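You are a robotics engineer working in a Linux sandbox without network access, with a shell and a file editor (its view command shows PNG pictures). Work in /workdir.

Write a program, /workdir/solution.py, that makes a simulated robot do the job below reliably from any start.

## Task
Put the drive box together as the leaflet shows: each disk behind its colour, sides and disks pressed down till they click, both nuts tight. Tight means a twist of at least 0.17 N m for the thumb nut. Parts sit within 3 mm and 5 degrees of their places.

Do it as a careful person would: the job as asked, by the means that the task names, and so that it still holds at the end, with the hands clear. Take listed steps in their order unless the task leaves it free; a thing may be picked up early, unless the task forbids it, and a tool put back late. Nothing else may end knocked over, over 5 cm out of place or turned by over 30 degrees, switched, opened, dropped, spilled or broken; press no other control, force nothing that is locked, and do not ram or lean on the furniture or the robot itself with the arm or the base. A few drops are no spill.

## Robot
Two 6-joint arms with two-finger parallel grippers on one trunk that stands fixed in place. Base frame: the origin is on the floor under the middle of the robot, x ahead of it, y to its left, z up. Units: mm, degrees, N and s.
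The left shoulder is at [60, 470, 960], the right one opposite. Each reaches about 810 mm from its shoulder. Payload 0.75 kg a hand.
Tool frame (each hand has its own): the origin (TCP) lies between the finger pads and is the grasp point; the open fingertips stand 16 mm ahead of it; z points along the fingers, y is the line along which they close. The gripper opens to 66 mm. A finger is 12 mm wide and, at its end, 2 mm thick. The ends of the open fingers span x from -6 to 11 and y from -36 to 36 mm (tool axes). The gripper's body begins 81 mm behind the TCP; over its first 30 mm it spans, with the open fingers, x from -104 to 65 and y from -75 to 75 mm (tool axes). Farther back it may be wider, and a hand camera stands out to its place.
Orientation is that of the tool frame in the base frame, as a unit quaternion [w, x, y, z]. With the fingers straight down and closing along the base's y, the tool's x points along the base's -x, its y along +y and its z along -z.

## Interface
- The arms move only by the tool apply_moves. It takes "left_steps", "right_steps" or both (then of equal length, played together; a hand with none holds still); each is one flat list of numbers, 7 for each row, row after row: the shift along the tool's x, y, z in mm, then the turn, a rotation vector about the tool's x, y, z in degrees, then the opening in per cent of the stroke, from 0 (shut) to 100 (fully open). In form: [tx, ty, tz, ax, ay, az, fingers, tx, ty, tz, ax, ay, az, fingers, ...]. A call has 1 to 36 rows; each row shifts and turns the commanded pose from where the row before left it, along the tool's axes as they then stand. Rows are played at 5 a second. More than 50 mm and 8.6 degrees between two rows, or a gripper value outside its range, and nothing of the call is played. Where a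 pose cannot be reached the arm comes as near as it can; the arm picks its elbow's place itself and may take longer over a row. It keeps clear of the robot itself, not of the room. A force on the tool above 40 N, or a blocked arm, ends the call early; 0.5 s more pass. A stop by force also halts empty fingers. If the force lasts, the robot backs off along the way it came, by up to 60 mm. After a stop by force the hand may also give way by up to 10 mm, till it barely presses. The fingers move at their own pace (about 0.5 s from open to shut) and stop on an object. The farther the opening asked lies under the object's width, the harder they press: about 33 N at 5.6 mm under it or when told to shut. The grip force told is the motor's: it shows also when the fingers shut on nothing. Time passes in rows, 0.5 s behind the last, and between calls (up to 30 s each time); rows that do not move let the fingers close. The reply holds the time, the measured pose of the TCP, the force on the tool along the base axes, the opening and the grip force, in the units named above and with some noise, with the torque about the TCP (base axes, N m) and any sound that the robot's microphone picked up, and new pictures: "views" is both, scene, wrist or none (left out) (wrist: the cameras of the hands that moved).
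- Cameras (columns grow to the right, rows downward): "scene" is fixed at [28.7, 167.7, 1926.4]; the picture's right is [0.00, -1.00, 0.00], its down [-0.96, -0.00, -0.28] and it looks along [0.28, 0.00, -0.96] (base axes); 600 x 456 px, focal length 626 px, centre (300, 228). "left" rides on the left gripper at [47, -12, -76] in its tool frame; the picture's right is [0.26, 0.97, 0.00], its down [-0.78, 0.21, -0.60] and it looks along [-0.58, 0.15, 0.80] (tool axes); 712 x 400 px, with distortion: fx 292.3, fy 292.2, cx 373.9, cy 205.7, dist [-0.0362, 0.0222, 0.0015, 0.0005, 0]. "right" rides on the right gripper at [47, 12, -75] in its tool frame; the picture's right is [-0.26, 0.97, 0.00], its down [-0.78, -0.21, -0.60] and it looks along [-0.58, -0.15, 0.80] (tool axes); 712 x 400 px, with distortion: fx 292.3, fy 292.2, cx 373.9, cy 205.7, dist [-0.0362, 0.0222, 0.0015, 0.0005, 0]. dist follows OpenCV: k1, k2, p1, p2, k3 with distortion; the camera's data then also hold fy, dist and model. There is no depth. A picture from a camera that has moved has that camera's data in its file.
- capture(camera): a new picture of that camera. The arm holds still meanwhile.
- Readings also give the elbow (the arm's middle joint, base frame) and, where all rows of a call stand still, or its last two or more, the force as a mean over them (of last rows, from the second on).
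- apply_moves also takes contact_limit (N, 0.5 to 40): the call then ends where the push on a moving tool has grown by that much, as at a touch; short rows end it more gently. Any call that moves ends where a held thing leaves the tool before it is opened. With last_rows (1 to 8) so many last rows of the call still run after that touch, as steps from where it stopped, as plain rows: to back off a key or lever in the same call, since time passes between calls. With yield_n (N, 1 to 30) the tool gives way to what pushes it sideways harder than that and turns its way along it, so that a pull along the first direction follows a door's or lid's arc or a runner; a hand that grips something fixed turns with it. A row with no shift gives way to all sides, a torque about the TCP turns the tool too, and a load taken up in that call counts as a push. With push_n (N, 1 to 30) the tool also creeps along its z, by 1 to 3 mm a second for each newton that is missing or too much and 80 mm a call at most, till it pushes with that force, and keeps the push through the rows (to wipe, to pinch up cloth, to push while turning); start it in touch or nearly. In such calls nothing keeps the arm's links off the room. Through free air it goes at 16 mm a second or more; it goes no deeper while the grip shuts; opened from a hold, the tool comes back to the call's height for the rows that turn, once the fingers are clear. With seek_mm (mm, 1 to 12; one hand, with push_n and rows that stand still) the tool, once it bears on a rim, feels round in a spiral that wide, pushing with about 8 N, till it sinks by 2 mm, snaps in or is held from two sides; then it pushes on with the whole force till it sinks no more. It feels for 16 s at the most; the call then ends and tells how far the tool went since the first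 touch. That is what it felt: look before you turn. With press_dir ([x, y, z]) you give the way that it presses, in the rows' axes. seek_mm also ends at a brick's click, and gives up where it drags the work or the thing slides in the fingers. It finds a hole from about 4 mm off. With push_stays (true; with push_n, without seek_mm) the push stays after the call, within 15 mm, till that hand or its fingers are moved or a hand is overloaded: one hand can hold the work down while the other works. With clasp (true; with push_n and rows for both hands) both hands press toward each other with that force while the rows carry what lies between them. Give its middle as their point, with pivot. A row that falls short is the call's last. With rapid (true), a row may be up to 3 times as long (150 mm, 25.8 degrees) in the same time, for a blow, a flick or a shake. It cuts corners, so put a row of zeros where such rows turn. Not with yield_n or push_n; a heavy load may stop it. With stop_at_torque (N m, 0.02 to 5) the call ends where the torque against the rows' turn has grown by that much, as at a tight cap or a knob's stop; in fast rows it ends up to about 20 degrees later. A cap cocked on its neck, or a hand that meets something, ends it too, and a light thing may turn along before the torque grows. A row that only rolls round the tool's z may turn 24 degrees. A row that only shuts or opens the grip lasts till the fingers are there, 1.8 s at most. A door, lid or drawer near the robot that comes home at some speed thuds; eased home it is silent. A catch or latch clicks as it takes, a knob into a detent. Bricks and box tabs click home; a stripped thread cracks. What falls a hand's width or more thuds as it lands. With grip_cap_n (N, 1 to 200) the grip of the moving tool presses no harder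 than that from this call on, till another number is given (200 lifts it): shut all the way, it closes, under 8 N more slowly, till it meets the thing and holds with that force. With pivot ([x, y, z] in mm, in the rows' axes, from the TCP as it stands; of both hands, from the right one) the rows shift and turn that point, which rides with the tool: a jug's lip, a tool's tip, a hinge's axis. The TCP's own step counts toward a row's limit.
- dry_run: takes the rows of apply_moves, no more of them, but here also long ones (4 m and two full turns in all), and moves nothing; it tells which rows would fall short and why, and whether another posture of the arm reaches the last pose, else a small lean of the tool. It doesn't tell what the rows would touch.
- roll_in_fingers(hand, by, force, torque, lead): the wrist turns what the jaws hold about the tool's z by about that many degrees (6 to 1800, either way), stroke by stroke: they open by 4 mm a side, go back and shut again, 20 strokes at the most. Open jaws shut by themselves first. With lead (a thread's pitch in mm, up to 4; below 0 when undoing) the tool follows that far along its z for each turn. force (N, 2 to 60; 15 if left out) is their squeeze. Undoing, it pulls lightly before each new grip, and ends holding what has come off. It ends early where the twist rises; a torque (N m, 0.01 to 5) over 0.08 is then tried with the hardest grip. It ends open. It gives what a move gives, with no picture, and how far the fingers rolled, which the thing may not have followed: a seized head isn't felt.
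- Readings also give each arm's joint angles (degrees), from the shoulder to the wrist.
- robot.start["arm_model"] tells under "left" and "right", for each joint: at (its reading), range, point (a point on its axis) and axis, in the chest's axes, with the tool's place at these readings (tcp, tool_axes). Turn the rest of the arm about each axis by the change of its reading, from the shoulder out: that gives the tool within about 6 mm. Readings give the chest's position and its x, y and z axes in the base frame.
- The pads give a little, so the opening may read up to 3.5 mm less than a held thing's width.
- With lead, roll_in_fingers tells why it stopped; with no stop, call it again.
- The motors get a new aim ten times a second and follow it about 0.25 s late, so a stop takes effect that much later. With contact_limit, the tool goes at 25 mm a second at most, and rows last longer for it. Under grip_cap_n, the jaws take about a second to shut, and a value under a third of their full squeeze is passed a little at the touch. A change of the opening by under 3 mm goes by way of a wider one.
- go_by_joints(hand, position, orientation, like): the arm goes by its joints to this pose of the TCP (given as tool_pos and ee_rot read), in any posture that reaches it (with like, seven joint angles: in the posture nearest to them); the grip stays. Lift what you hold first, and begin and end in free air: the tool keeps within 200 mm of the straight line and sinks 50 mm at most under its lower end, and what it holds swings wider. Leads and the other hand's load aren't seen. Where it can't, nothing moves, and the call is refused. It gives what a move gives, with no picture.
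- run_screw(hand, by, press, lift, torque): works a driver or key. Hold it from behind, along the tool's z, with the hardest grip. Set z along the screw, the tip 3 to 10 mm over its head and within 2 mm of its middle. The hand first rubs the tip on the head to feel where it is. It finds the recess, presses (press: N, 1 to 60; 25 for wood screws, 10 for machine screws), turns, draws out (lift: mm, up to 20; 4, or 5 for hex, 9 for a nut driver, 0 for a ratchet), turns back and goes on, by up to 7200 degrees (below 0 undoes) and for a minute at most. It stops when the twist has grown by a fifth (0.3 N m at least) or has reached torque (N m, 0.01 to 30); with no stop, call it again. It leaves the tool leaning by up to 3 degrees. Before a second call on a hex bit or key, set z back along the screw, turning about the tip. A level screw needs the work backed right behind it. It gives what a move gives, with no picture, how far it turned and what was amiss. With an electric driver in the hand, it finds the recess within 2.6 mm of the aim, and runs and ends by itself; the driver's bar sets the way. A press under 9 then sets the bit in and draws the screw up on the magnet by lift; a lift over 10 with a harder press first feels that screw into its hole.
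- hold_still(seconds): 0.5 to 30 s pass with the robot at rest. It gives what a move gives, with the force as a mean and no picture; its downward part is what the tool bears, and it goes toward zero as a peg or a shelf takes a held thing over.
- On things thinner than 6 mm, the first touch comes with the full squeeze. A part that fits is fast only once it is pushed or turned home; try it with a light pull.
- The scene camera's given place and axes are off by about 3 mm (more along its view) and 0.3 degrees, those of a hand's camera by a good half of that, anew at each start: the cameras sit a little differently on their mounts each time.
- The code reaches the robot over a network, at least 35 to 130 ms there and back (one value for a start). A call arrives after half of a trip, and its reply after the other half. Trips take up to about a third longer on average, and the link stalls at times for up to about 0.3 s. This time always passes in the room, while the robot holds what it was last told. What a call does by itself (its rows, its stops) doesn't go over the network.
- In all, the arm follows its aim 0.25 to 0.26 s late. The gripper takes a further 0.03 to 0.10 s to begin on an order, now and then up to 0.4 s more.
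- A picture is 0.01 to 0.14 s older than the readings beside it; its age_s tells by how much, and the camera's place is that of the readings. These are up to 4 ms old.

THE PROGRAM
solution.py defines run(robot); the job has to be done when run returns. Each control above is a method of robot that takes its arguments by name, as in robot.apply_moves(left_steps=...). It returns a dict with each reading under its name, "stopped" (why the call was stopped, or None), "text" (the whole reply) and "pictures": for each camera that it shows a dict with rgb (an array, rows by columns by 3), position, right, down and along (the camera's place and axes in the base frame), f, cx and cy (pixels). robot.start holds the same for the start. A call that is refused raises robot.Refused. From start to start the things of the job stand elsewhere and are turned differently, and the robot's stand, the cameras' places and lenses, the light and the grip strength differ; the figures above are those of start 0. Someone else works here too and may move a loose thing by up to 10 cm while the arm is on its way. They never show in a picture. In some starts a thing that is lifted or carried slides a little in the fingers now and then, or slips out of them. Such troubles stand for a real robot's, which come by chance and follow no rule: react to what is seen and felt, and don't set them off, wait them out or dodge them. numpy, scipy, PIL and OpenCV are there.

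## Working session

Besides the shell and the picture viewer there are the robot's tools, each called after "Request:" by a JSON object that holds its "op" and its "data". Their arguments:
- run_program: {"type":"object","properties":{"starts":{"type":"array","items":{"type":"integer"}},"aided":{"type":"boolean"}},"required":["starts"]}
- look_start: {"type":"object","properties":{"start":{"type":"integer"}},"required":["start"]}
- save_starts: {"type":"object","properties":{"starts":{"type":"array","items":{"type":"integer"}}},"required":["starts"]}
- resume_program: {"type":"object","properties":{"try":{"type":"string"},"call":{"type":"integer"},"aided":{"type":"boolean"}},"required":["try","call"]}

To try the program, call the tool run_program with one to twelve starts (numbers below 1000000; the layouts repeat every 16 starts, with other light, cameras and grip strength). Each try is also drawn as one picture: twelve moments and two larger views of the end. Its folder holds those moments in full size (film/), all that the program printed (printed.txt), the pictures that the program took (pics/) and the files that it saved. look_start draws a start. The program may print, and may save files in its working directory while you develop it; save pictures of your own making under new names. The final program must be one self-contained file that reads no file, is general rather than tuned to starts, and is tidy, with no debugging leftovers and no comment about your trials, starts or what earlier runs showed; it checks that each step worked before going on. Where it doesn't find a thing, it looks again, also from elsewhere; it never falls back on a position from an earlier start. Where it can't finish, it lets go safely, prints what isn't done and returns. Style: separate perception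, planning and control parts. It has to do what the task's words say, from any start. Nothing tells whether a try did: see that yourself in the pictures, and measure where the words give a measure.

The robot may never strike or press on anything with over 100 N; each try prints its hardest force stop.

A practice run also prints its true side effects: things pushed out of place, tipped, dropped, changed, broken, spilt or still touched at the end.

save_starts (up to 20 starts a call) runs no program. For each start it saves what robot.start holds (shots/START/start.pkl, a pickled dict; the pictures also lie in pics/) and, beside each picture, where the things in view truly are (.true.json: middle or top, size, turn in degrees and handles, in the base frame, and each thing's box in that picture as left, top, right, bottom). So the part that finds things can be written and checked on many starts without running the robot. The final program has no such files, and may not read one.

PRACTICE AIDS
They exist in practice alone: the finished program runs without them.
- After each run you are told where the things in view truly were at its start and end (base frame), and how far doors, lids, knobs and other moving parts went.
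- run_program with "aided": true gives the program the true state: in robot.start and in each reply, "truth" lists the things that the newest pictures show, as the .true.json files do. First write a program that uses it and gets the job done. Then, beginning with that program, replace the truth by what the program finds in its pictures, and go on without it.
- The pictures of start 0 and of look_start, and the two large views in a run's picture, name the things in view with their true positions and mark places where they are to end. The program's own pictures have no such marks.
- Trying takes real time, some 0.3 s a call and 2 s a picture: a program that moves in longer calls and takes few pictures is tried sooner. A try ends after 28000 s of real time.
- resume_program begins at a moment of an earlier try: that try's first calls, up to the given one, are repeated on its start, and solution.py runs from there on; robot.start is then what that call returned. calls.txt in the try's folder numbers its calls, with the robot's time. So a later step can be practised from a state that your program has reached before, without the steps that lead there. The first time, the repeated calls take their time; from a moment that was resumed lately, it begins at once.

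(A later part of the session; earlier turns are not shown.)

```bash
cd /workdir && cat src/c_vision.py
```

```text
# =====================================================================================================
# Perception, part 1: fitting the outlines of known shapes to a picture
# =====================================================================================================

TONE_MIX = np.array([[0.30, 0.45, 0.25], [0.7, -0.7, 0.0], [0.35, 0.35, -0.7]], np.float32)
TONE_FLOOR = 25
GAMMA = 1.6


def tones(rgb):
    """Brightness and two colour contrasts on a log scale, so that differences hardly depend on the light."""
    return np.log(np.asarray(rgb, np.float32) + TONE_FLOOR) @ TONE_MIX.T


class View:
    """A picture without distortion, and the pose that its camera is read to have."""
    _maps = {}

    def __init__(self, picture):
        self.read = pose(picture['position'], Rotation.from_matrix(
            np.c_[picture['right'], picture['down'], picture['along']]).as_matrix())
        self.f = float(picture['f'])
        self.centre = np.array([picture['cx'], picture['cy']], float) - 0.5
        self.rgb = np.ascontiguousarray(picture['rgb'], np.uint8)
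        self.size = np.array(self.rgb.shape[1::-1])
        usable = np.full(self.rgb.shape[:2], 255, np.uint8)
        if picture.get('dist') is not None:
            maps = self._undistortion(float(picture.get('fy', self.f)), tuple(picture['dist']))
            self.rgb = cv2.remap(self.rgb, *maps, cv2.INTER_CUBIC, borderMode=cv2.BORDER_REPLICATE)
            usable = cv2.remap(usable, *maps, cv2.INTER_NEAREST)
        self.usable = cv2.erode(usable, np.ones((7, 7), np.uint8), borderValue=0)
        self.smooth = cv2.GaussianBlur(self.rgb.astype(np.float32), (0, 0), 0.5)

    def _undistortion(self, fy, dist):
        key = (self.f, fy, dist, *self.centre, *self.size)
        if key not in self._maps:
            cx, cy = self.centre
            real, ideal = (np.array([[self.f, 0, cx], [0, f, cy], [0, 0, 1]]) for f in (fy, self.f))
            self._maps[key] = cv2.initUndistortRectifyMap(real, np.array(dist), None, ideal,
                                                          tuple(map(int, self.size)), cv2.CV_32FC1)
        return self._maps[key]

    def pixels(self, points):
        """Where points, given in the camera's frame, lie in the picture."""
        return self.f * points[..., :2] / np.maximum(points[..., 2:], 1.0) + self.centre

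    def rays(self, pixels):
        flat = (np.asarray(pixels, float) - self.centre) / self.f
        return np.concatenate([flat, np.ones_like(flat[..., :1])], axis=-1)

    def shows(self, pixels):
        at = np.clip(np.rint(pixels), 0, self.size - 1).astype(int)
        return self.usable[at[..., 1], at[..., 0]] > 0

    def blank(self, bodies):
        """Rules out the pixels that these bodies, given as (shape, pose in the camera), cover."""
        for shape, frame in bodies:
            for solid in shape.solids:
                rim = cv2.convexHull(np.rint(self.pixels(apply(frame, solid.corners))).astype(np.int32))
                cv2.fillConvexPoly(self.usable, rim, 0)
                cv2.polylines(self.usable, [rim], True, 0, 7)

    def colours(self, pixels):
        return cv2.remap(self.smooth, pixels.astype(np.float32), None, cv2.INTER_CUBIC,
                         borderMode=cv2.BORDER_REPLICATE).clip(0)


def cast(view, bodies, pixels):
    """Depth and expected tones of the first solid behind each pixel. Bodies are (shape, pose in the camera)."""
    rays = view.rays(pixels)
    depth = np.full(len(rays), np.inf)
    colour = np.full((len(rays), 3), np.nan)
    for shape, frame in bodies:
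        eye = inv(frame)[:3, 3]
        local = rays @ frame[:3, :3]
        for solid in shape.solids:
            corners = apply(frame, solid.corners)
            if corners[:, 2].max() < 1:
                continue
            near = np.arange(len(rays))
            if corners[:, 2].min() > 1:
                flat = corners[:, :2] / corners[:, 2:]
                (x0, y0), (x1, y1) = flat.min(0), flat.max(0)
                near = near[(rays[:, 0] > x0) & (rays[:, 0] < x1) & (rays[:, 1] > y0) & (rays[:, 1] < y1)]
            if not len(near):
                continue
            slope = local[near] @ solid.planes[:, :3].T + 1e-12
            reach = -(solid.planes[:, :3] @ eye + solid.planes[:, 3] + 0.02) / slope
            entries = np.where(slope < 0, reach, -np.inf)
            entry = entries.max(1)
            hit = (entry < np.where(slope > 0, reach, np.inf).min(1)) & (entry > 0) & (entry < depth[near])
            depth[near[hit]] = entry[hit]
            upward = solid.planes[entries[hit].argmax(1), 2] > 0.6
            colour[near[hit]] = np.where(upward[:, None], *PAINT[solid.paint])
    return depth, tones(colour)


class Outline:
    """Points on the visible edges of some bodies, in the camera's frame, and the contrast expected there."""

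    def __init__(self, view, bodies, hiders=(), spacing=4.0):
        found = [self._facing(view, shape, frame, spacing) for shape, frame in bodies]
        points, normals, index = (np.concatenate(column) for column in zip(*found))
        body = np.repeat(np.arange(len(bodies)), [len(each[0]) for each in found])
        edge = np.concatenate([shape.edge[each[2]] for (shape, _), each in zip(bodies, found)])
        pixels = view.pixels(points)
        depth, colour = cast(view, [*bodies, *hiders], np.vstack([pixels + k * normals for k in (0, -1.3, 1.3)]))
        count = len(points)
        contrast = colour[2 * count:] - colour[count:2 * count]
        with np.errstate(invalid='ignore'):
            drop = depth[2 * count:] - depth[count:2 * count]
        shadowed = (np.abs(drop) > 3.5) & (np.abs(drop) < 25) & (np.abs(contrast[:, 0]) < 0.05)
        contrast[shadowed, 0] = -0.3 * np.sign(drop[shadowed])
        keep = (depth[:count] > points[:, 2] - 0.8) & ~(np.linalg.norm(contrast, axis=1) < 0.05)
        self.points, self.normals, self.body, self.index = points[keep], normals[keep], body[keep], index[keep]
        self.contrast = np.nan_to_num(contrast[keep])
        _, self.edge, lengths = np.unique((edge * len(bodies) + body)[keep], return_inverse=True, return_counts=True)
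        self.weight = 1 / np.sqrt(1 + lengths[self.edge] / 6)

    @staticmethod
    def _facing(view, shape, frame, spacing):
        facing = np.einsum('ikj,ij->ik', shape.faces, inv(frame)[:3, 3] - shape.points) > 0
        points = apply(frame, shape.points)
        pixels = view.pixels(points)
        index = np.flatnonzero(np.where(shape.rounded, facing[:, 0] != facing[:, 1], facing.any(1))
                               & (points[:, 2] > 20) & view.shows(pixels))
        run = view.pixels(points[index] + shape.runs[index] @ frame[:3, :3].T) - pixels[index]
        length = np.linalg.norm(run, axis=1)
        keep = np.diff(np.floor(np.cumsum(length) / spacing), prepend=0) > 0
        normals = run[keep, ::-1] * (1, -1) / length[keep, None]
        return points[index[keep]], normals, index[keep]

    def strengths(self, view, offsets):
        """How well the picture matches each point's edge at these offsets along its normal."""
        line = view.pixels(self.points)[:, None] + offsets[:, None] * self.normals[:, None]
        along = self.normals[:, None, ::-1] * (1, -1)
        profile = sum(view.colours(line + k * along) for k in (-1.4, 0, 1.4)) / 3
        change = np.gradient(profile ** GAMMA, axis=1)
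        slope = np.gradient(tones(profile), offsets[1] - offsets[0], axis=1)
        size = np.linalg.norm(slope, axis=2)
        expected = np.linalg.norm(self.contrast, axis=1)
        likeness = np.einsum('ikj,ij->ik', slope, self.contrast) / (size * expected[:, None] + 1e-9)
        trust = np.clip(expected / 0.45, 0, 0.95)[:, None]
        likeness = (1 - trust + trust * np.clip(likeness + 0.15, 0, 1) ** 2) * view.shows(line)
        return np.linalg.norm(change, axis=2), size, likeness

    def matches(self, view, reach):
        """The three best edges on each point's normal: their offsets and their worth, from 0 to 1."""
        offsets = np.arange(-reach - 1, reach + 1.1, 0.5)
        change, size, likeness = self.strengths(view, offsets)
        left, middle, right = change[:, :-2], change[:, 1:-1], change[:, 2:]
        worth = ((middle > left) & (middle >= right)) * (likeness * size ** 2 / (size ** 2 + 0.05 ** 2))[:, 1:-1]
        place = offsets[1:-1] + 0.25 * (right - left) / np.maximum(2 * middle - left - right, 1e-6)
        best = np.argsort(-worth, axis=1)[:, :3]
        return np.clip(np.take_along_axis(place, best, 1), -50, 50), np.take_along_axis(worth, best, 1)

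    def motion(self, view, frame):
        """Pixels (n x 2 x 6) that the points move by for each unit of a step of `frame`."""
        x, y, z = self.points.T
        zero = np.zeros_like(z)
        lens = view.f * np.array([[1 / z, zero, -x / z ** 2], [zero, 1 / z, -y / z ** 2]]).transpose(2, 0, 1)
        by_shift = lens @ frame[:3, :3]
        by_turn = np.radians(np.cross(apply(inv(frame), self.points)[:, None], by_shift))
        return np.concatenate([by_shift, by_turn], axis=2)


class Fit:
    """The pose, in a camera's frame, at which a rigid group of shapes matches the picture best."""
    NOISE = 0.9

    def __init__(self, view, group, frame, covariance, hiders=()):
        """`group` lists (shape, pose in the group); `frame` and `covariance` tell where it is expected."""
        self.view, self.group, self.hiders = view, group, hiders
        self.expected, self.covariance = frame, covariance
        self.frame, self.information = frame, np.zeros((6, 6))
        self.count, self.score = 0, 0.0
        outline = self._outline(frame)
        if len(outline.points) < 12:
            return
        motion = np.einsum('ij,ijk->ik', outline.normals, outline.motion(view, frame))
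        doubt = np.sqrt(np.percentile(np.einsum('ij,jk,ik->i', motion, covariance, motion), 80))
        if doubt > 1.5:
            self.frame = self._search(outline, doubt)
            outline = self._outline(self.frame)
        self._refine(outline, 5, (2.0, 1.5, 1.1, 0.9))
        self._refine(self._outline(self.frame), 3, (0.9, 0.7, 0.6, 0.6))

    def _outline(self, frame):
        return Outline(self.view, [(shape, frame @ place) for shape, place in self.group], self.hiders)

    def _search(self, outline, doubt):
        """Random search from coarse to fine for the step that lays most points on a fitting edge."""
        rng = np.random.default_rng(0)
        root = np.linalg.cholesky(self.covariance + 1e-9 * np.eye(6))
        crowd = rng.normal(size=(2500, 6)) * 1.3
        anchor = np.zeros(6)
        blur = max(doubt / 3, 1.2)
        for stage in itertools.count():
            if stage % 3 == 0:
                frame = self.expected @ from_step(root @ anchor)
                outline = self._outline(frame) if stage else outline
                if len(outline.points) < 12:
                    return self.expected
                some = slice(None, None, 1 + len(outline.points) // 600)
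                reach = int(min(3 * doubt + 4, 90))
                _, size, likeness = outline.strengths(self.view, np.arange(-reach, reach + 1.0))
                worth = (likeness * size ** 2 / (size ** 2 + 0.1 ** 2) * outline.weight[:, None])[some]
                worth = (worth / outline.weight[some].sum()).astype(np.float32)
                motion = np.einsum('ij,ijk->ik', outline.normals, outline.motion(self.view, frame))[some] @ root
            soft = cv2.dilate(worth, np.ones((1, 2 * int(blur / 2) + 1), np.uint8))
            soft = cv2.GaussianBlur(soft, (2 * int(3 * blur) + 1, 1), 0.6 * blur)
            soft[:, [0, -1]] = 0.5 * soft.mean(1, keepdims=True)
            columns = np.clip(np.rint((crowd - anchor) @ motion.T) + reach, 0, 2 * reach).astype(np.int32)
            scores = soft[np.arange(len(soft)), columns].sum(1) - 0.002 * (crowd ** 2).sum(1)
            best = crowd[np.argsort(-scores)[:40]]
            if blur < 0.9:
                return self.expected @ from_step(root @ best[0])
            if stage % 3 == 2:
                anchor = best[0]
            blur *= 0.75
            scatter = np.linalg.cholesky(np.linalg.inv(motion.T @ motion / len(motion) / blur ** 2 * 2 + 4 * np.eye(6)))
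            crowd = np.vstack([best, np.repeat(best, 25, axis=0) + rng.normal(size=(1000, 6)) @ scatter.T])

    def _refine(self, outline, reach, widths):
        self.outline, self.count, self.score = outline, len(outline.points), 0.0
        if self.count < 12:
            return
        places, worth = outline.matches(self.view, reach)
        motion = np.einsum('ij,ijk->ik', outline.normals, outline.motion(self.view, self.frame))
        prior = np.linalg.inv(self.covariance)
        home = to_step(inv(self.frame) @ self.expected)
        step = np.zeros(6)
        for width in np.repeat(widths, 3):
            miss = places - (motion @ step)[:, None]
            belief = worth * np.exp(-0.5 * (miss / width) ** 2)
            belief /= belief.sum(1, keepdims=True) + 0.15
            weight = outline.weight / self.NOISE ** 2
            self.information = motion.T @ (motion * (weight * belief.sum(1))[:, None])
            pull = motion.T @ (weight * (belief * places).sum(1))
            step = np.linalg.solve(self.information + prior, pull + prior @ home)
        self.frame = self.frame @ from_step(step)
        self.pull = pull - self.information @ step
        self.found = ((np.abs(miss) < 1.0) & (worth > 0.2)).any(1)
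        self.score = float(np.average(self.found, weights=outline.weight))
```

```bash
cd /workdir && cat src/d_world.py
```

```text
# =====================================================================================================
# Perception, part 2: calibrating the arms and keeping track of the parts
# =====================================================================================================

def fuse(state, covariance, predict, fit, noise):
    """Kalman update of `state` by a fit; `predict` maps a state to the fitted frame."""
    soften = np.linalg.inv(np.eye(6) + fit.information @ noise)
    information, pull = soften @ fit.information, soften @ fit.pull
    guess = state
    for _ in range(3):
        miss, slope = linearise(predict, guess, fit.frame)
        gain = covariance @ slope.T @ np.linalg.inv(np.eye(6) + information @ slope @ covariance @ slope.T)
        better = state + gain @ (pull - information @ (miss + slope @ (state - guess)))
        settled, guess = np.abs(better - guess).max() < 0.2, better
        if settled:
            break
    covariance = covariance - gain @ information @ slope @ covariance
    return guess, (covariance + covariance.T) / 2


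def linearise(predict, state, frame):
    """The step from `frame` to the predicted frame, and how it changes with the state."""
    back = inv(frame)
    miss = to_step(back @ predict(state))
    return miss, np.array([to_step(back @ predict(state + nudge)) - miss for nudge in 0.01 * np.eye(len(state))]).T * 100


def seen_as(frame, covariance):
    """Turns the covariance of a camera's pose into that of a frame which it sees."""
    carry = step_map(inv(frame))
    return carry @ covariance @ carry.T


class Calibration:
    """The board's place, and for each arm the errors of its foot, its joint readings and its camera's mount."""
    FIRST = {'left': 4, 'right': 22}
    ARM_DOUBT = [3, 3, 3, 0.4, 0.4, 0.4, 0.8, 0.8, 1, 2.5, 2.5, 4.5, 2, 2, 2, 0.2, 0.2, 0.2]
    ARM_DRIFT = [0.05, 0.05, 0.05, 0, 0, 0, 0.003, 0.005, 0.005, 0.02, 0.02, 0.02, 0.02, 0.02, 0.02, 0, 0, 0]

    def __init__(self):
        self.state = np.r_[0, 0, USUAL_BOARD_HEIGHT, 0, np.zeros(36)]
        self.covariance = np.diag(np.r_[np.zeros(4), self.ARM_DOUBT, self.ARM_DOUBT] ** 2)

    def set_board(self, frame):
        self.state[:4] = *frame[:3, 3], heading(frame)
        self.covariance[:4], self.covariance[:, :4] = 0, 0
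        self.covariance[:4, :4] = np.diag([8.0, 8.0, 8.0, 1.0]) ** 2

    def doubt_board(self, mm):
        """Allows for the board having slid by about that much."""
        self.covariance[:4, :4] += np.diag([mm, mm, 0, mm / 5]) ** 2

    def drift(self, side):
        index = self.FIRST[side] + np.arange(18)
        self.covariance[index, index] += np.square(self.ARM_DRIFT)
        self.doubt_board(0.1)

    def _errors(self, side, state):
        return (self.state if state is None else state)[self.FIRST[side]:][:18].reshape(3, 6)

    def board(self, state=None):
        x, y, z, yaw = (self.state if state is None else state)[:4]
        return pose((x, y, z), rot(z=yaw))

    def shoulder(self, side, state=None):
        return inv(self.board(state)) @ pose(SHOULDER[side]) @ from_step(self._errors(side, state)[0])

    def mount(self, side, state=None):
        return CAMERA_MOUNT[side] @ from_step(self._errors(side, state)[2])

    def tool(self, side, joints, state=None):
        """Where the tool truly is, in the board frame, at these joint readings."""
        return self.shoulder(side, state) @ arm_chain(joints + self._errors(side, state)[1])[2]

    def bodies(self, side, joints, width):
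        shoulder = self.shoulder(side)
        return [(shape, shoulder @ place) for shape, place in arm_bodies(joints + self._errors(side, None)[1], width)]

    def joints(self, side, tool):
        """The joint readings at which the tool truly has this pose."""
        return arm_joints(inv(self.shoulder(side)) @ tool) - self._errors(side, None)[1]

    def expect(self, predict):
        frame = predict(self.state)
        slope = linearise(predict, self.state, frame)[1]
        return frame, slope @ self.covariance @ slope.T

    def update(self, predict, fit, noise):
        self.state, self.covariance = fuse(self.state, self.covariance, predict, fit, noise)


class Part:
    """A part of the kit. Its pose is in the board frame or, while a hand holds it, in that tool's frame."""

    def __init__(self, name, shape, rack, seat):
        self.name, self.shape, self.rack, self.seat = name, shape, rack, seat
        self.pose, self.doubt, self.hand = rack, spread(0.5, 0.5), None
        self.landmark = rack is not None

    def put(self, place, doubt, hand=None, landmark=False):
        self.pose, self.doubt, self.hand, self.landmark = place, doubt, hand, landmark


class Sight:
    """A picture together with the pose of the board in its camera."""

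    def __init__(self, camera, view, frame, score):
        self.camera, self.view, self.frame, self.score = camera, view, frame, score


def plan_view(view, frame, xs, ys, z):
    """Tones of a grid of points on a level plane, which of them the picture shows, and the points in the camera."""
    points = apply(frame, np.stack(np.broadcast_arrays(xs[:, None], ys[None, :], z), axis=-1))
    pixels = view.pixels(points).clip(-1e4, 1e4)
    return tones(view.colours(pixels)), view.shows(pixels) & (points[..., 2] > 20), points


def rectangle_kernel(half_x, half_y, yaw, cell, border):
    """+1 inside a turned rectangle and -1 on a border round it."""
    reach = int(np.hypot(half_x + border, half_y + border) / cell)
    x, y = np.mgrid[-reach:reach + 1, -reach:reach + 1] * cell
    cos, sin = np.cos(np.radians(yaw)), np.sin(np.radians(yaw))
    outside = np.maximum(np.abs(cos * x + sin * y) - half_x, np.abs(cos * y - sin * x) - half_y)
    return np.where(outside < 0, 1, np.where(outside < border, -1, 0)).astype(np.float32)


def guess_board(view):
    """The board's pose in the base frame, from the blue rectangle that it makes in the scene camera's picture."""
    cell = 8.0
    xs, ys = np.arange(0, 1000, cell), np.arange(-900, 900, cell)
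    tone, shown, _ = plan_view(view, inv(view.read), xs, ys, USUAL_BOARD_HEIGHT)
    white = np.median(tone[shown & (tone[..., 0] > np.percentile(tone[shown][:, 0], 75))], axis=0)
    blue = (np.clip((white - tone)[..., 1:].sum(-1) / 0.2 - 1, 0, 1) * shown).astype(np.float32)
    yaws = np.arange(-60, 61, 2.0)
    scores = np.array([cv2.filter2D(blue, -1, rectangle_kernel(np.ptp(BOARD_XS) / 2, BOARD_HALF_Y, yaw, cell, 24),
                                    borderType=cv2.BORDER_CONSTANT) for yaw in yaws])
    k, i, j = np.unravel_index(scores.argmax(), scores.shape)
    return pose((xs[i], ys[j], USUAL_BOARD_HEIGHT), rot(z=yaws[k])) @ shift(-np.mean(BOARD_XS))


class World:
    """All that is known of the board, the parts and the hands."""
    GOOD_FIT = 0.5

    def __init__(self):
        self.calibration = Calibration()
        self.board = board_shape()
        self.parts = {entry[0]: Part(*entry) for entry in kit_list()}
        self.joints, self.width = {}, {}
        self.scene_camera = None

    def take_readings(self, reply):
        for side in SIDES:
            if side + '_tool_pos' in reply:
                angles = np.delete(reply[side + '_joint angles'], 2) * JOINT_SIGNS[side]
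                place = np.array(reply[side + '_tool_pos']) - SHOULDER[side]
                read = pose(place, Rotation.from_quat(np.roll(reply[side + '_ee_rot'], -1)).as_matrix())
                self.joints[side] = arm_joints(between(read, pose(place, arm_chain(angles)[2][:3, :3]), 0.5))
                self.width[side] = reply[side + '_width']

    def tool(self, side):
        return self.calibration.tool(side, self.joints[side])

    def bodies(self, side):
        return self.calibration.bodies(side, self.joints[side], self.width[side])

    def place(self, part):
        """A part's pose in the board frame."""
        return self.tool(part.hand) @ part.pose if part.hand else part.pose

    def landmarks(self):
        return [(self.board, np.eye(4))] + [(part.shape, part.pose) for part in self.parts.values() if part.landmark]

    def _hiders(self, camera, frame, parts):
        """The given parts and the hands, save for the camera's own, as bodies in the camera's frame."""
        bodies = [(part.shape, self.place(part)) for part in parts if part.pose is not None]
        bodies += [body for side in SIDES if side != camera for body in self.bodies(side)]
        return [(shape, frame @ place) for shape, place in bodies]

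    def _fit_board(self, camera, view, frame, covariance):
        others = [part for part in self.parts.values() if not part.landmark]
        return Fit(view, self.landmarks(), frame, covariance, self._hiders(camera, frame, others))

    def find_board(self, picture):
        """Finds the board anew in the scene camera's picture."""
        view = View(picture)
        guess = guess_board(view)
        self.calibration.set_board(guess)
        fit = self._fit_board('scene', view, inv(view.read) @ guess, spread(10, (0.4, 0.4, 1.5)))
        if fit.score > 0.35:
            self.calibration.set_board(view.read @ fit.frame)
        return Sight('scene', view, fit.frame, fit.score)

    def see_fingers(self, side, picture):
        """Refines the camera's mount by where the fingertips stand in its picture."""
        def predict(state):
            return inv(self.calibration.mount(side, state))

        frame, covariance = self.calibration.expect(predict)
        fit = Fit(View(picture), fingers_at(self.width[side]), frame, covariance + spread(0.3, 0.05))
        if fit.score > self.GOOD_FIT:
            self.calibration.update(predict, fit, spread(0.15, 0.3))
        return fit.score > self.GOOD_FIT

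    def see(self, side, picture):
        """Fits the board to a hand camera's picture, and refines the calibration by it."""
        def predict(state):
            return inv(self.calibration.tool(side, self.joints[side], state) @ self.calibration.mount(side, state))

        view = View(picture)
        view.blank([(shape, inv(self.calibration.mount(side)) @ place) for shape, place in fingers_at(self.width[side])])
        self.calibration.drift(side)
        frame, covariance = self.calibration.expect(predict)
        fit = self._fit_board(side, view, frame, covariance + seen_as(frame, spread(0.4, 0.15)))
        if fit.score < self.GOOD_FIT or fit.count < 40:
            return Sight(side, view, frame, 0.0)
        self.calibration.update(predict, fit, seen_as(fit.frame, spread(0.2, 0.06)))
        return Sight(side, view, fit.frame, fit.score)

    def measure(self, part, sight):
        """Refines a part's pose by a picture. Tells how well the part matched, from 0 to 1."""
        if part.hand == sight.camera:
            carrier = inv(self.calibration.mount(part.hand))
        else:
            carrier = sight.frame @ (self.tool(part.hand) if part.hand else np.eye(4))
        frame = carrier @ part.pose
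        others = [other for other in self.parts.values() if other is not part]
        hiders = [(self.board, sight.frame), *self._hiders(sight.camera, sight.frame, others)]
        noise = seen_as(frame, spread(0.1, 0.03))
        fit = Fit(sight.view, [(part.shape, np.eye(4))], frame, part.doubt + 4 * noise, hiders)
        if fit.score > self.GOOD_FIT:
            step, part.doubt = fuse(np.zeros(6), part.doubt, lambda step: frame @ from_step(step), fit, noise)
            part.pose = part.pose @ from_step(step)
        return fit.score
```

```bash
cd /workdir && cat src/e_plan.py src/f_arm.py src/g_skills.py
```

```text
# =====================================================================================================
# Planning: grips, viewpoints and free ways
# =====================================================================================================

JOINT_LIMITS = np.array([(-120, 120), (-70, 66), (26, 165), (-168, 168), (18, 121), (-168, 168)])
SIGHT_LINE = {'left': np.array([-0.36, 0.12, 0.925]), 'right': np.array([-0.36, -0.12, 0.925])}
PAD = np.array([3.4, 0, 10])
FINGERTIP = np.array([3.4, 0, 16])
KEEP_OUT = Shape([  # room behind and right of the board, where other things stand
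    Solid([(x, y, z) for y in (-600, 260) for x, z in ((150, 0), (285, 270), (450, 270), (450, 0))], 'table'),
    block((-200, 450), (-700, -385), (0, 120), 'table')])


class Trouble(Exception):
    """A step did not work."""


def slack(joints):
    """Degrees by which the joints stay within their limits."""
    return min((joints - JOINT_LIMITS[:, 0]).min(), (JOINT_LIMITS[:, 1] - joints).min())


def looking(side, target, distance, yaw=0.0, pitch=0.0, roll=0.0):
    """Tool pose from which the hand's camera sees the target between the open fingers."""
    return aimed(target, yaw, pitch, roll) @ pose(-CAMERA_MOUNT[side][:3, 3] - distance * SIGHT_LINE[side])


def parked(side):
    return arm_joints(aimed((250, 60 if side == 'left' else 0, 70)))


class Grip:
    """A way to hold a part: the tool's pose in the part's frame, and the part's thickness there."""

    def __init__(self, pad, width, yaw=0.0, pitch=0.0, roll=0.0, cost=0.0):
        self.tool = aimed(pad, yaw, pitch, roll) @ pose(-PAD)
        self.pad, self.width, self.pitch, self.cost = np.array(pad, float), width, pitch, cost + abs(pitch)


def grips_for(part):
    """The grips from above by which a part can be taken and put in, the best first."""
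    pitches = range(0, 66, 5)
    if part.name == 'backplane':
        grips = [Grip((-2, -6, 9.5 + pitch / 15), 8, 0, pitch) for pitch in (0, 10, 20)]
    elif 'panel' in part.name:
        middle = (part.shape.low[0] + part.shape.high[0]) / 2
        grips = [Grip((middle, y, PANEL_HEIGHT - 13), 7.2, -90, pitch, cost=abs(y))
                 for y in (15, 41) for pitch in pitches]
    elif part.name == 'controller':
        grips = [Grip((-17, -4, CARD_HEIGHT - 5), 10, 0, pitch) for pitch in pitches]
    else:
        _, half, top = part.shape.high
        grips = [Grip((x, 0, top - 10), 2 * half, 0, pitch, cost=abs(x)) for x in (0, -12, -24) for pitch in pitches]
    return sorted(grips, key=lambda grip: grip.cost)


class Room:
    """What one arm has to keep clear of, as things stand."""

    def __init__(self, world, side, ignore=(), alone=False):
        self.calibration, self.side = world.calibration, side
        parts = [part for part in world.parts.values() if part.pose is not None and part not in ignore]
        self.load = [(part.shape, part.pose) for part in parts if part.hand == side]
        self.bodies = [(part.shape, world.place(part)) for part in parts if part.hand != side]
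        self.bodies += [] if alone else world.bodies(OTHER[side])
        self.points = np.vstack([world.board.sparse] + [apply(place, shape.sparse) for shape, place in self.bodies])

    def add(self, bodies):
        self.bodies += bodies
        self.points = np.vstack([self.points] + [apply(place, shape.sparse) for shape, place in bodies])

    def clearance(self, joints, width):
        """The least distance of the arm and its load from anything, up to 60 mm."""
        moving = self.calibration.bodies(self.side, joints, width)
        moving += [(shape, moving[1][1] @ place) for shape, place in self.load]
        corners = np.vstack([apply(place, shape.corners) for shape, place in moving])
        distances = [shape.distance(apply(inv(place), self.points)) for shape, place in moving]
        for shape, place in self.bodies:
            local = apply(inv(place), corners)
            distances.append(np.maximum(shape.low - local, local - shape.high).max(1).min())
        return min(*distances, corners[:, 2].min(), KEEP_OUT.distance(corners))

    def free_way(self, way, width, margin):
        """Whether the arm keeps the margin between these joint poses; near the two ends it may keep less."""
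        ends = [(arm_chain(joints)[2], self.clearance(joints, width)) for joints in (way[0], way[-1])]
        for start, end in zip(way, way[1:]):
            length, share = np.abs(end - start) @ (9, 9, 7, 3, 5, 2), 0.0
            while share < 1:
                joints = start + share * (end - start)
                room = self.clearance(joints, width)
                if room < min(margin, *(there - 2 + 0.15 * gap(tool, arm_chain(joints)[2])[0] for tool, there in ends)):
                    return False
                share += max(room - 4, 10) / max(length, 1)
        return True

    def route(self, start, goal, width, margin=16.0):
        """Joint poses that lead to the goal without touching anything; where need be they lead over the top."""
        def raised(joints, degrees):
            return np.clip(joints + degrees * np.array([0, -1, 0, 0, 0.7, 0]), *JOINT_LIMITS.T)

        ways = [[start, goal]]
        for degrees in (6, 12, 20, 30):
            ways += [[start, raised((start + goal) / 2, degrees), goal],
                     [start, raised(start, degrees), raised(goal, degrees), goal]]
        ways += [[start, raised(start, degrees), parked(self.side), raised(goal, degrees), goal] for degrees in (0, 12)]
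        return next((way[1:] for way in ways if self.free_way(way, width, margin)), None)


class Planner:
    def __init__(self, world):
        self.world, self.calibration = world, world.calibration

    def reaches(self, side, *tools):
        return all(slack(self.calibration.joints(side, tool)) > 0 for tool in tools)

    def bearing(self, side, point):
        """The direction from a shoulder to a point, as a yaw."""
        x, y, _ = np.asarray(point) - self.calibration.shoulder(side)[:3, 3]
        return np.degrees(np.arctan2(y, x))

    def can_work(self, side, part, grip, place, heights):
        """Whether the hand can hold the part at these heights over a place, and clear everything at the first."""
        tools = [shift(z=height) @ place @ grip.tool for height in heights]
        if not self.reaches(side, *tools):
            return False
        room = Room(self.world, side, ignore=[part], alone=True)
        return room.clearance(self.calibration.joints(side, tools[0]), grip.width + 8) > 2

    def viewpoints(self, side, target, distance, yaw, pitch, avoid=()):
        """Joint poses from which a hand's camera sees the target, nearest to the wished view first."""
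        room = Room(self.world, side)
        room.add(list(avoid))
        changes = itertools.product((0, 40, 80, 140, 220, 320), (0, -15, 15, -30, 30, -50, 50), (0, -12, 12, 24, 40))
        for more, swing, tilt in sorted(changes, key=lambda c: c[0] / 3 + abs(c[1]) + abs(c[2])):
            joints = self.calibration.joints(side, looking(side, target, distance + more, yaw + swing, pitch + tilt))
            if slack(joints) > 0 and room.clearance(joints, STROKE) > 25:
                yield joints


CALIBRATION_VIEWS = {  # target, distance, yaw and pitch
    'right': (((0, -200, 40), 320, 10, 15), ((0, -150, 30), 260, 70, 5), ((0, -60, 30), 280, 80, 40),
              ((-20, -220, 40), 220, 10, 35)),
    'left': (((0, 60, 20), 340, 0, 0), ((0, 40, 20), 270, -80, 15), ((0, 130, 30), 280, 40, 0),
             ((0, -100, 30), 280, -45, 30))}


# =====================================================================================================
# Control, part 1: moving a soft arm exactly
# =====================================================================================================

class Link:
    """Passes calls to the robot, and its readings to the world."""

    def __init__(self, robot, world):
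        self.robot, self.world, self.sounds = robot, world, []
        self.reply = robot.start
        world.take_readings(robot.start)

    def call(self, name, **arguments):
        self.reply = getattr(self.robot, name)(**arguments)
        self.world.take_readings(self.reply)
        self.sounds += [line for line in self.reply['text'].split('\n') if 'sound' in line or 'click' in line]
        return self.reply

    def picture(self, camera):
        return self.call('capture', camera=camera)['pictures'][camera]


class Arm:
    """One arm. Its joints come to rest off their aim, by sag and friction; the aims allow for that."""
    SAG = np.array([0, 0.11, 0.12, 0.24, 0.1, 0])
    FRICTION = np.array([0.03, 0.09, 0.2, 0.07, 0.17, 0.1])
    LOAD_FRICTION = np.array([0, 0.11, 0.08, 0.06, 0.27, 0])
    LEARNING = np.array([0.05, 0.2, 0.15, 0.1, 0.1, 0.05])
    STIFFNESS = np.array([2.0, 4.6, 4.0, 1.0, 1.0, 0.2])
    ROW_MM, ROW_DEGREES, CALL_ROWS = 48.0, 8.4, 36

    def __init__(self, link, side):
        self.link, self.world, self.side = link, link.world, side
        self.sense = np.ones(6, int)
        self.more_sag, self.more_friction = np.zeros(6), np.zeros(6)
        self.opening = STROKE
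        self.aim = None

    @property
    def joints(self):
        return self.world.joints[self.side]

    @property
    def tool(self):
        return self.world.tool(self.side)

    @property
    def width(self):
        return self.world.width[self.side]

    def joints_at(self, tool):
        return self.world.calibration.joints(self.side, tool)

    def lag(self, joints, sense):
        """How far the joints rest from their aim after moving up (sense 1), down (-1) or not at all (0)."""
        torques = gravity_torques(joints)
        friction = self.FRICTION + self.LOAD_FRICTION * np.abs(torques) + self.more_friction
        return self.SAG * torques + self.more_sag - sense * friction

    def learn(self):
        """Improves the model of the lag; to be called at rest after a move through free air."""
        surprise = (self.joints - self.aim - self.lag(self.joints, self.sense)).clip(-0.6, 0.6) * np.abs(self.sense)
        self.more_sag += self.LEARNING * surprise
        self.more_friction -= self.LEARNING * surprise * self.sense

    def set_aim(self):
        """Gives the arm an aim that is known exactly, since rows only tell it by how much to move."""
        self.aim = self.joints - self.SAG * gravity_torques(self.joints)
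        tool = pose(SHOULDER[self.side]) @ arm_chain(self.aim)[2]
        self.link.call('go_by_joints', hand=self.side, position=tool[:3, 3].tolist(),
                       orientation=np.roll(Rotation.from_matrix(tool[:3, :3]).as_quat(), 1).tolist(),
                       like=np.insert(self.aim * JOINT_SIGNS[self.side], 2, 0).tolist())

    def _steps(self, start, end):
        step = to_step(inv(arm_chain(start)[2]) @ arm_chain(end)[2])
        if np.linalg.norm(step[:3]) < self.ROW_MM and np.linalg.norm(step[3:]) < self.ROW_DEGREES:
            return [step]
        return self._steps(start, (start + end) / 2) + self._steps((start + end) / 2, end)

    def play(self, aims, rest=0, **options):
        """Sends joint aims as rows. Tells whether they all were played."""
        steps = [step for start, end in zip([self.aim, *aims], aims) for step in self._steps(start, end)]
        rows = [[*step, 100 * self.opening / STROKE] for step in steps + [np.zeros(6)] * rest]
        for first in range(0, len(rows), self.CALL_ROWS):
            options[self.side + '_steps'] = np.ravel(rows[first:first + self.CALL_ROWS]).tolist()
            reply = self.link.call('apply_moves', **options)
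            if reply['stopped'] or 'out of reach' in reply['text']:
                self.aim = self.joints
                return False
        if len(aims):
            self.aim = aims[-1]
        return True

    def follow(self, path, rest=0, **options):
        """Takes the joints through the readings in `path`, one a row."""
        aims, last_seen, self.sense = [], self.joints, np.zeros(6)
        for joints in path:
            moved = np.abs(joints - last_seen) > 0.08
            self.sense = np.where(moved, np.sign(joints - last_seen), self.sense)
            last_seen = np.where(moved, joints, last_seen)
            aims.append(joints - self.lag(joints, self.sense))
        return self.play(aims, rest, **options)

    def swing(self, goal, rest=0, **options):
        """Goes to these joint readings, evenly in all joints."""
        mm, degrees = gap(arm_chain(self.joints)[2], arm_chain(goal)[2])
        rows = int(max(mm / 28, degrees / 5.5, np.abs(goal - self.joints).max() / 7)) + 2
        return self.follow(self.joints + np.outer(eased(rows), goal - self.joints), rest, **options)

    def glide(self, goal, speed=60.0, rest=0, **options):
        """Takes the tool to a pose along a straight line."""
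        start = self.tool
        mm, degrees = gap(start, goal)
        rows = int(5 * max(mm, 3 * degrees) / speed) + 1
        return self.follow([self.joints_at(between(start, goal, share)) for share in eased(rows)], rest, **options)

    def miss(self, goal, point):
        """Shift and turn, along the board's axes, that take a point of the tool to where it is at the goal."""
        tool = self.tool
        return np.r_[apply(goal, point) - apply(tool, point), rotvec(goal @ inv(tool))]

    def settle(self, goal, tolerance, point=PAD, tries=5):
        """Nudges the joints till the point is within the tolerance (three in mm, three in degrees) of its goal."""
        for _ in range(tries):
            miss = self.miss(goal, point) / tolerance
            if np.abs(miss).max() < 1:
                return True
            axes = self.world.calibration.shoulder(self.side)[:3, :3]
            levers = np.kron(np.eye(2), axes) @ arm_levers(self.joints, point) / np.array(tolerance)[:, None]
            for used in ([0, 4], [0, 3, 4, 5], [0, 1, 3, 4, 5], [0, 1, 2, 3, 4, 5]):
                nudge = np.zeros(6)
                nudge[used] = np.linalg.lstsq(levers[:, used], miss, rcond=None)[0]
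                if np.abs(miss - levers @ nudge).max() < 0.7:
                    break
            self.sense = np.sign(nudge) * (np.abs(levers * nudge).max(0) > 0.4)
            self.play([self.joints + nudge - self.lag(self.joints, self.sense)], rest=2)
            self.learn()
        return np.abs(self.miss(goal, point) / tolerance).max() < 1

    def push(self, tool, newtons, point=FINGERTIP):
        """Presses straight down on something that the tool touches at this pose."""
        joints = self.joints_at(tool)
        torques = -np.degrees(arm_levers(joints, point)[2]) / 1000 * newtons
        self.sense = np.array([0, 1, 0, 0, 0, 0])
        aim = joints - self.lag(joints, self.sense) + torques / self.STIFFNESS
        return self.play([self.aim + share * (aim - self.aim) for share in (0.4, 0.7, 1)], rest=2)

    def open(self, mm, **options):
        self.opening = float(np.clip(mm, 0, STROKE))
        return self.play([], rest=2, **options)


def eased(rows):
    """Shares of a way, one a row, that begin and end gently."""
    speeds = np.minimum(np.minimum(np.arange(1, rows + 1), np.arange(rows, 0, -1)), 3.0)
    return np.cumsum(speeds) / speeds.sum()


# =====================================================================================================
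# Control, part 2: skills
# =====================================================================================================

SEARCH = [(0, 0), (0, 0), (0.5, 0.3), (-0.5, -0.3), (0, 0), (0.3, -0.6), (-0.3, 0.6), (0, 0),
          (1, 0), (-1, 0), (0, 1), (0, -1)]


class Crew:
    """Both arms and their cameras."""

    def __init__(self, robot):
        self.world = World()
        self.planner = Planner(self.world)
        self.link = Link(robot, self.world)
        self.arms = {side: Arm(self.link, side) for side in SIDES}

    def travel(self, arm, joints):
        """Takes an arm to these joint readings by a free way."""
        width = max(arm.width, arm.opening)
        way = Room(self.world, arm.side).route(arm.joints, joints, width)
        if way is None:
            raise Trouble(f'no free way for the {arm.side} arm')
        for stop in way:
            if not arm.swing(stop, rest=3 * (stop is way[-1])):
                raise Trouble(f'the {arm.side} arm was stopped: {self.link.reply["stopped"]}')
        arm.learn()

    def glide(self, arm, tool, speed=60.0, rest=2):
        if not arm.glide(tool, speed, rest):
            raise Trouble(f'the {arm.side} arm was stopped: {self.link.reply["stopped"]}')

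    def look(self, arm):
        return self.world.see(arm.side, self.link.picture(arm.side))

    def take_viewpoint(self, arm, *wish, avoid=()):
        arm.opening = STROKE
        for joints in itertools.islice(self.planner.viewpoints(arm.side, *wish, avoid), 4):
            if Room(self.world, arm.side).route(arm.joints, joints, STROKE):
                self.travel(arm, joints)
                return True
        return False

    def get_ready(self):
        for arm in self.arms.values():
            arm.set_aim()
            arm.swing(parked(arm.side), rest=2)
        self.world.find_board(self.link.picture('scene'))
        for side, wishes in CALIBRATION_VIEWS.items():
            arm = self.arms[side]
            for wish in wishes:
                if self.take_viewpoint(arm, *wish):
                    picture = self.link.picture(side)
                    self.world.see_fingers(side, picture)
                    self.world.see(side, picture)
            if side == 'right':
                self.travel(arm, parked(side))

    def close_on(self, arm, part, grip):
        """Shuts the fingers on a part and notes how it sits in them."""
        place = self.world.place(part)
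        arm.open(0)
        if not grip.width - 4.5 < arm.width < grip.width + 2:
            raise Trouble(f'the fingers shut to {arm.width} mm on the {part.name}')
        x, _, z, _, swing, _ = to_step(inv(arm.tool @ pose(PAD)) @ place @ grip.tool @ pose(PAD))
        held = pose(PAD) @ from_step([x, 0, z, 0, swing, 0]) @ pose(-PAD) @ inv(grip.tool)
        part.put(held, seen_as(pose(-PAD) @ held, spread((0.5, 0.4, 0.5), (2, 0.5, 1.5))), arm.side)

    def take(self, arm, part, grip):
        arm.opening = STROKE
        self.travel(arm, arm.joints_at(part.pose @ grip.tool @ shift(z=-50)))
        part.doubt = part.doubt + spread(1, 1)
        part.landmark = False
        if self.world.measure(part, self.look(arm)) < World.GOOD_FIT:
            raise Trouble(f'the {part.name} is not where it was')
        arm.opening = grip.width + 14
        goal = part.pose @ grip.tool
        self.glide(arm, goal @ shift(z=-24))
        arm.learn()
        self.glide(arm, goal, 30)
        arm.settle(goal, (1, 1, 1.5, 1, 1, 1))
        self.close_on(arm, part, grip)
        self.glide(arm, shift(z=45) @ goal, 30)
        arm.learn()

    def inspect(self, arm, part, watcher):
        """Measures how a part sits in the fingers, by that hand's camera and by the watching hand's."""
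        part.doubt = part.doubt + seen_as(pose(-PAD) @ part.pose, spread((2, 0.1, 2), (0.5, 3, 0.5)))
        sights = [self.look(each) for each in (watcher, arm) if each]
        return max(self.world.measure(part, sight) for sight in sights)

    def height(self, part):
        return (inv(part.seat) @ self.world.place(part))[2, 3]

    def enter(self, arm, part, rim, watcher):
        """Gets the foot of a held part into its slot, whose rim it meets at this height over its seat."""
        for count, (x, y) in enumerate(SEARCH):
            if count % 4 == 0:
                self.inspect(arm, part, watcher)
            hover = shift(x, y, rim + 3.5) @ part.seat @ inv(part.pose)
            self.glide(arm, hover, 20)
            arm.settle(hover, (0.45, 0.45, 1.8, 0.6, 0.6, 0.35), part.pose[:3, 3])
            self.glide(arm, shift(z=-8.5) @ hover, 12, rest=3)
            if self.height(part) < rim - 2.5:
                return
        raise Trouble(f'the {part.name} does not go into its slot')
```

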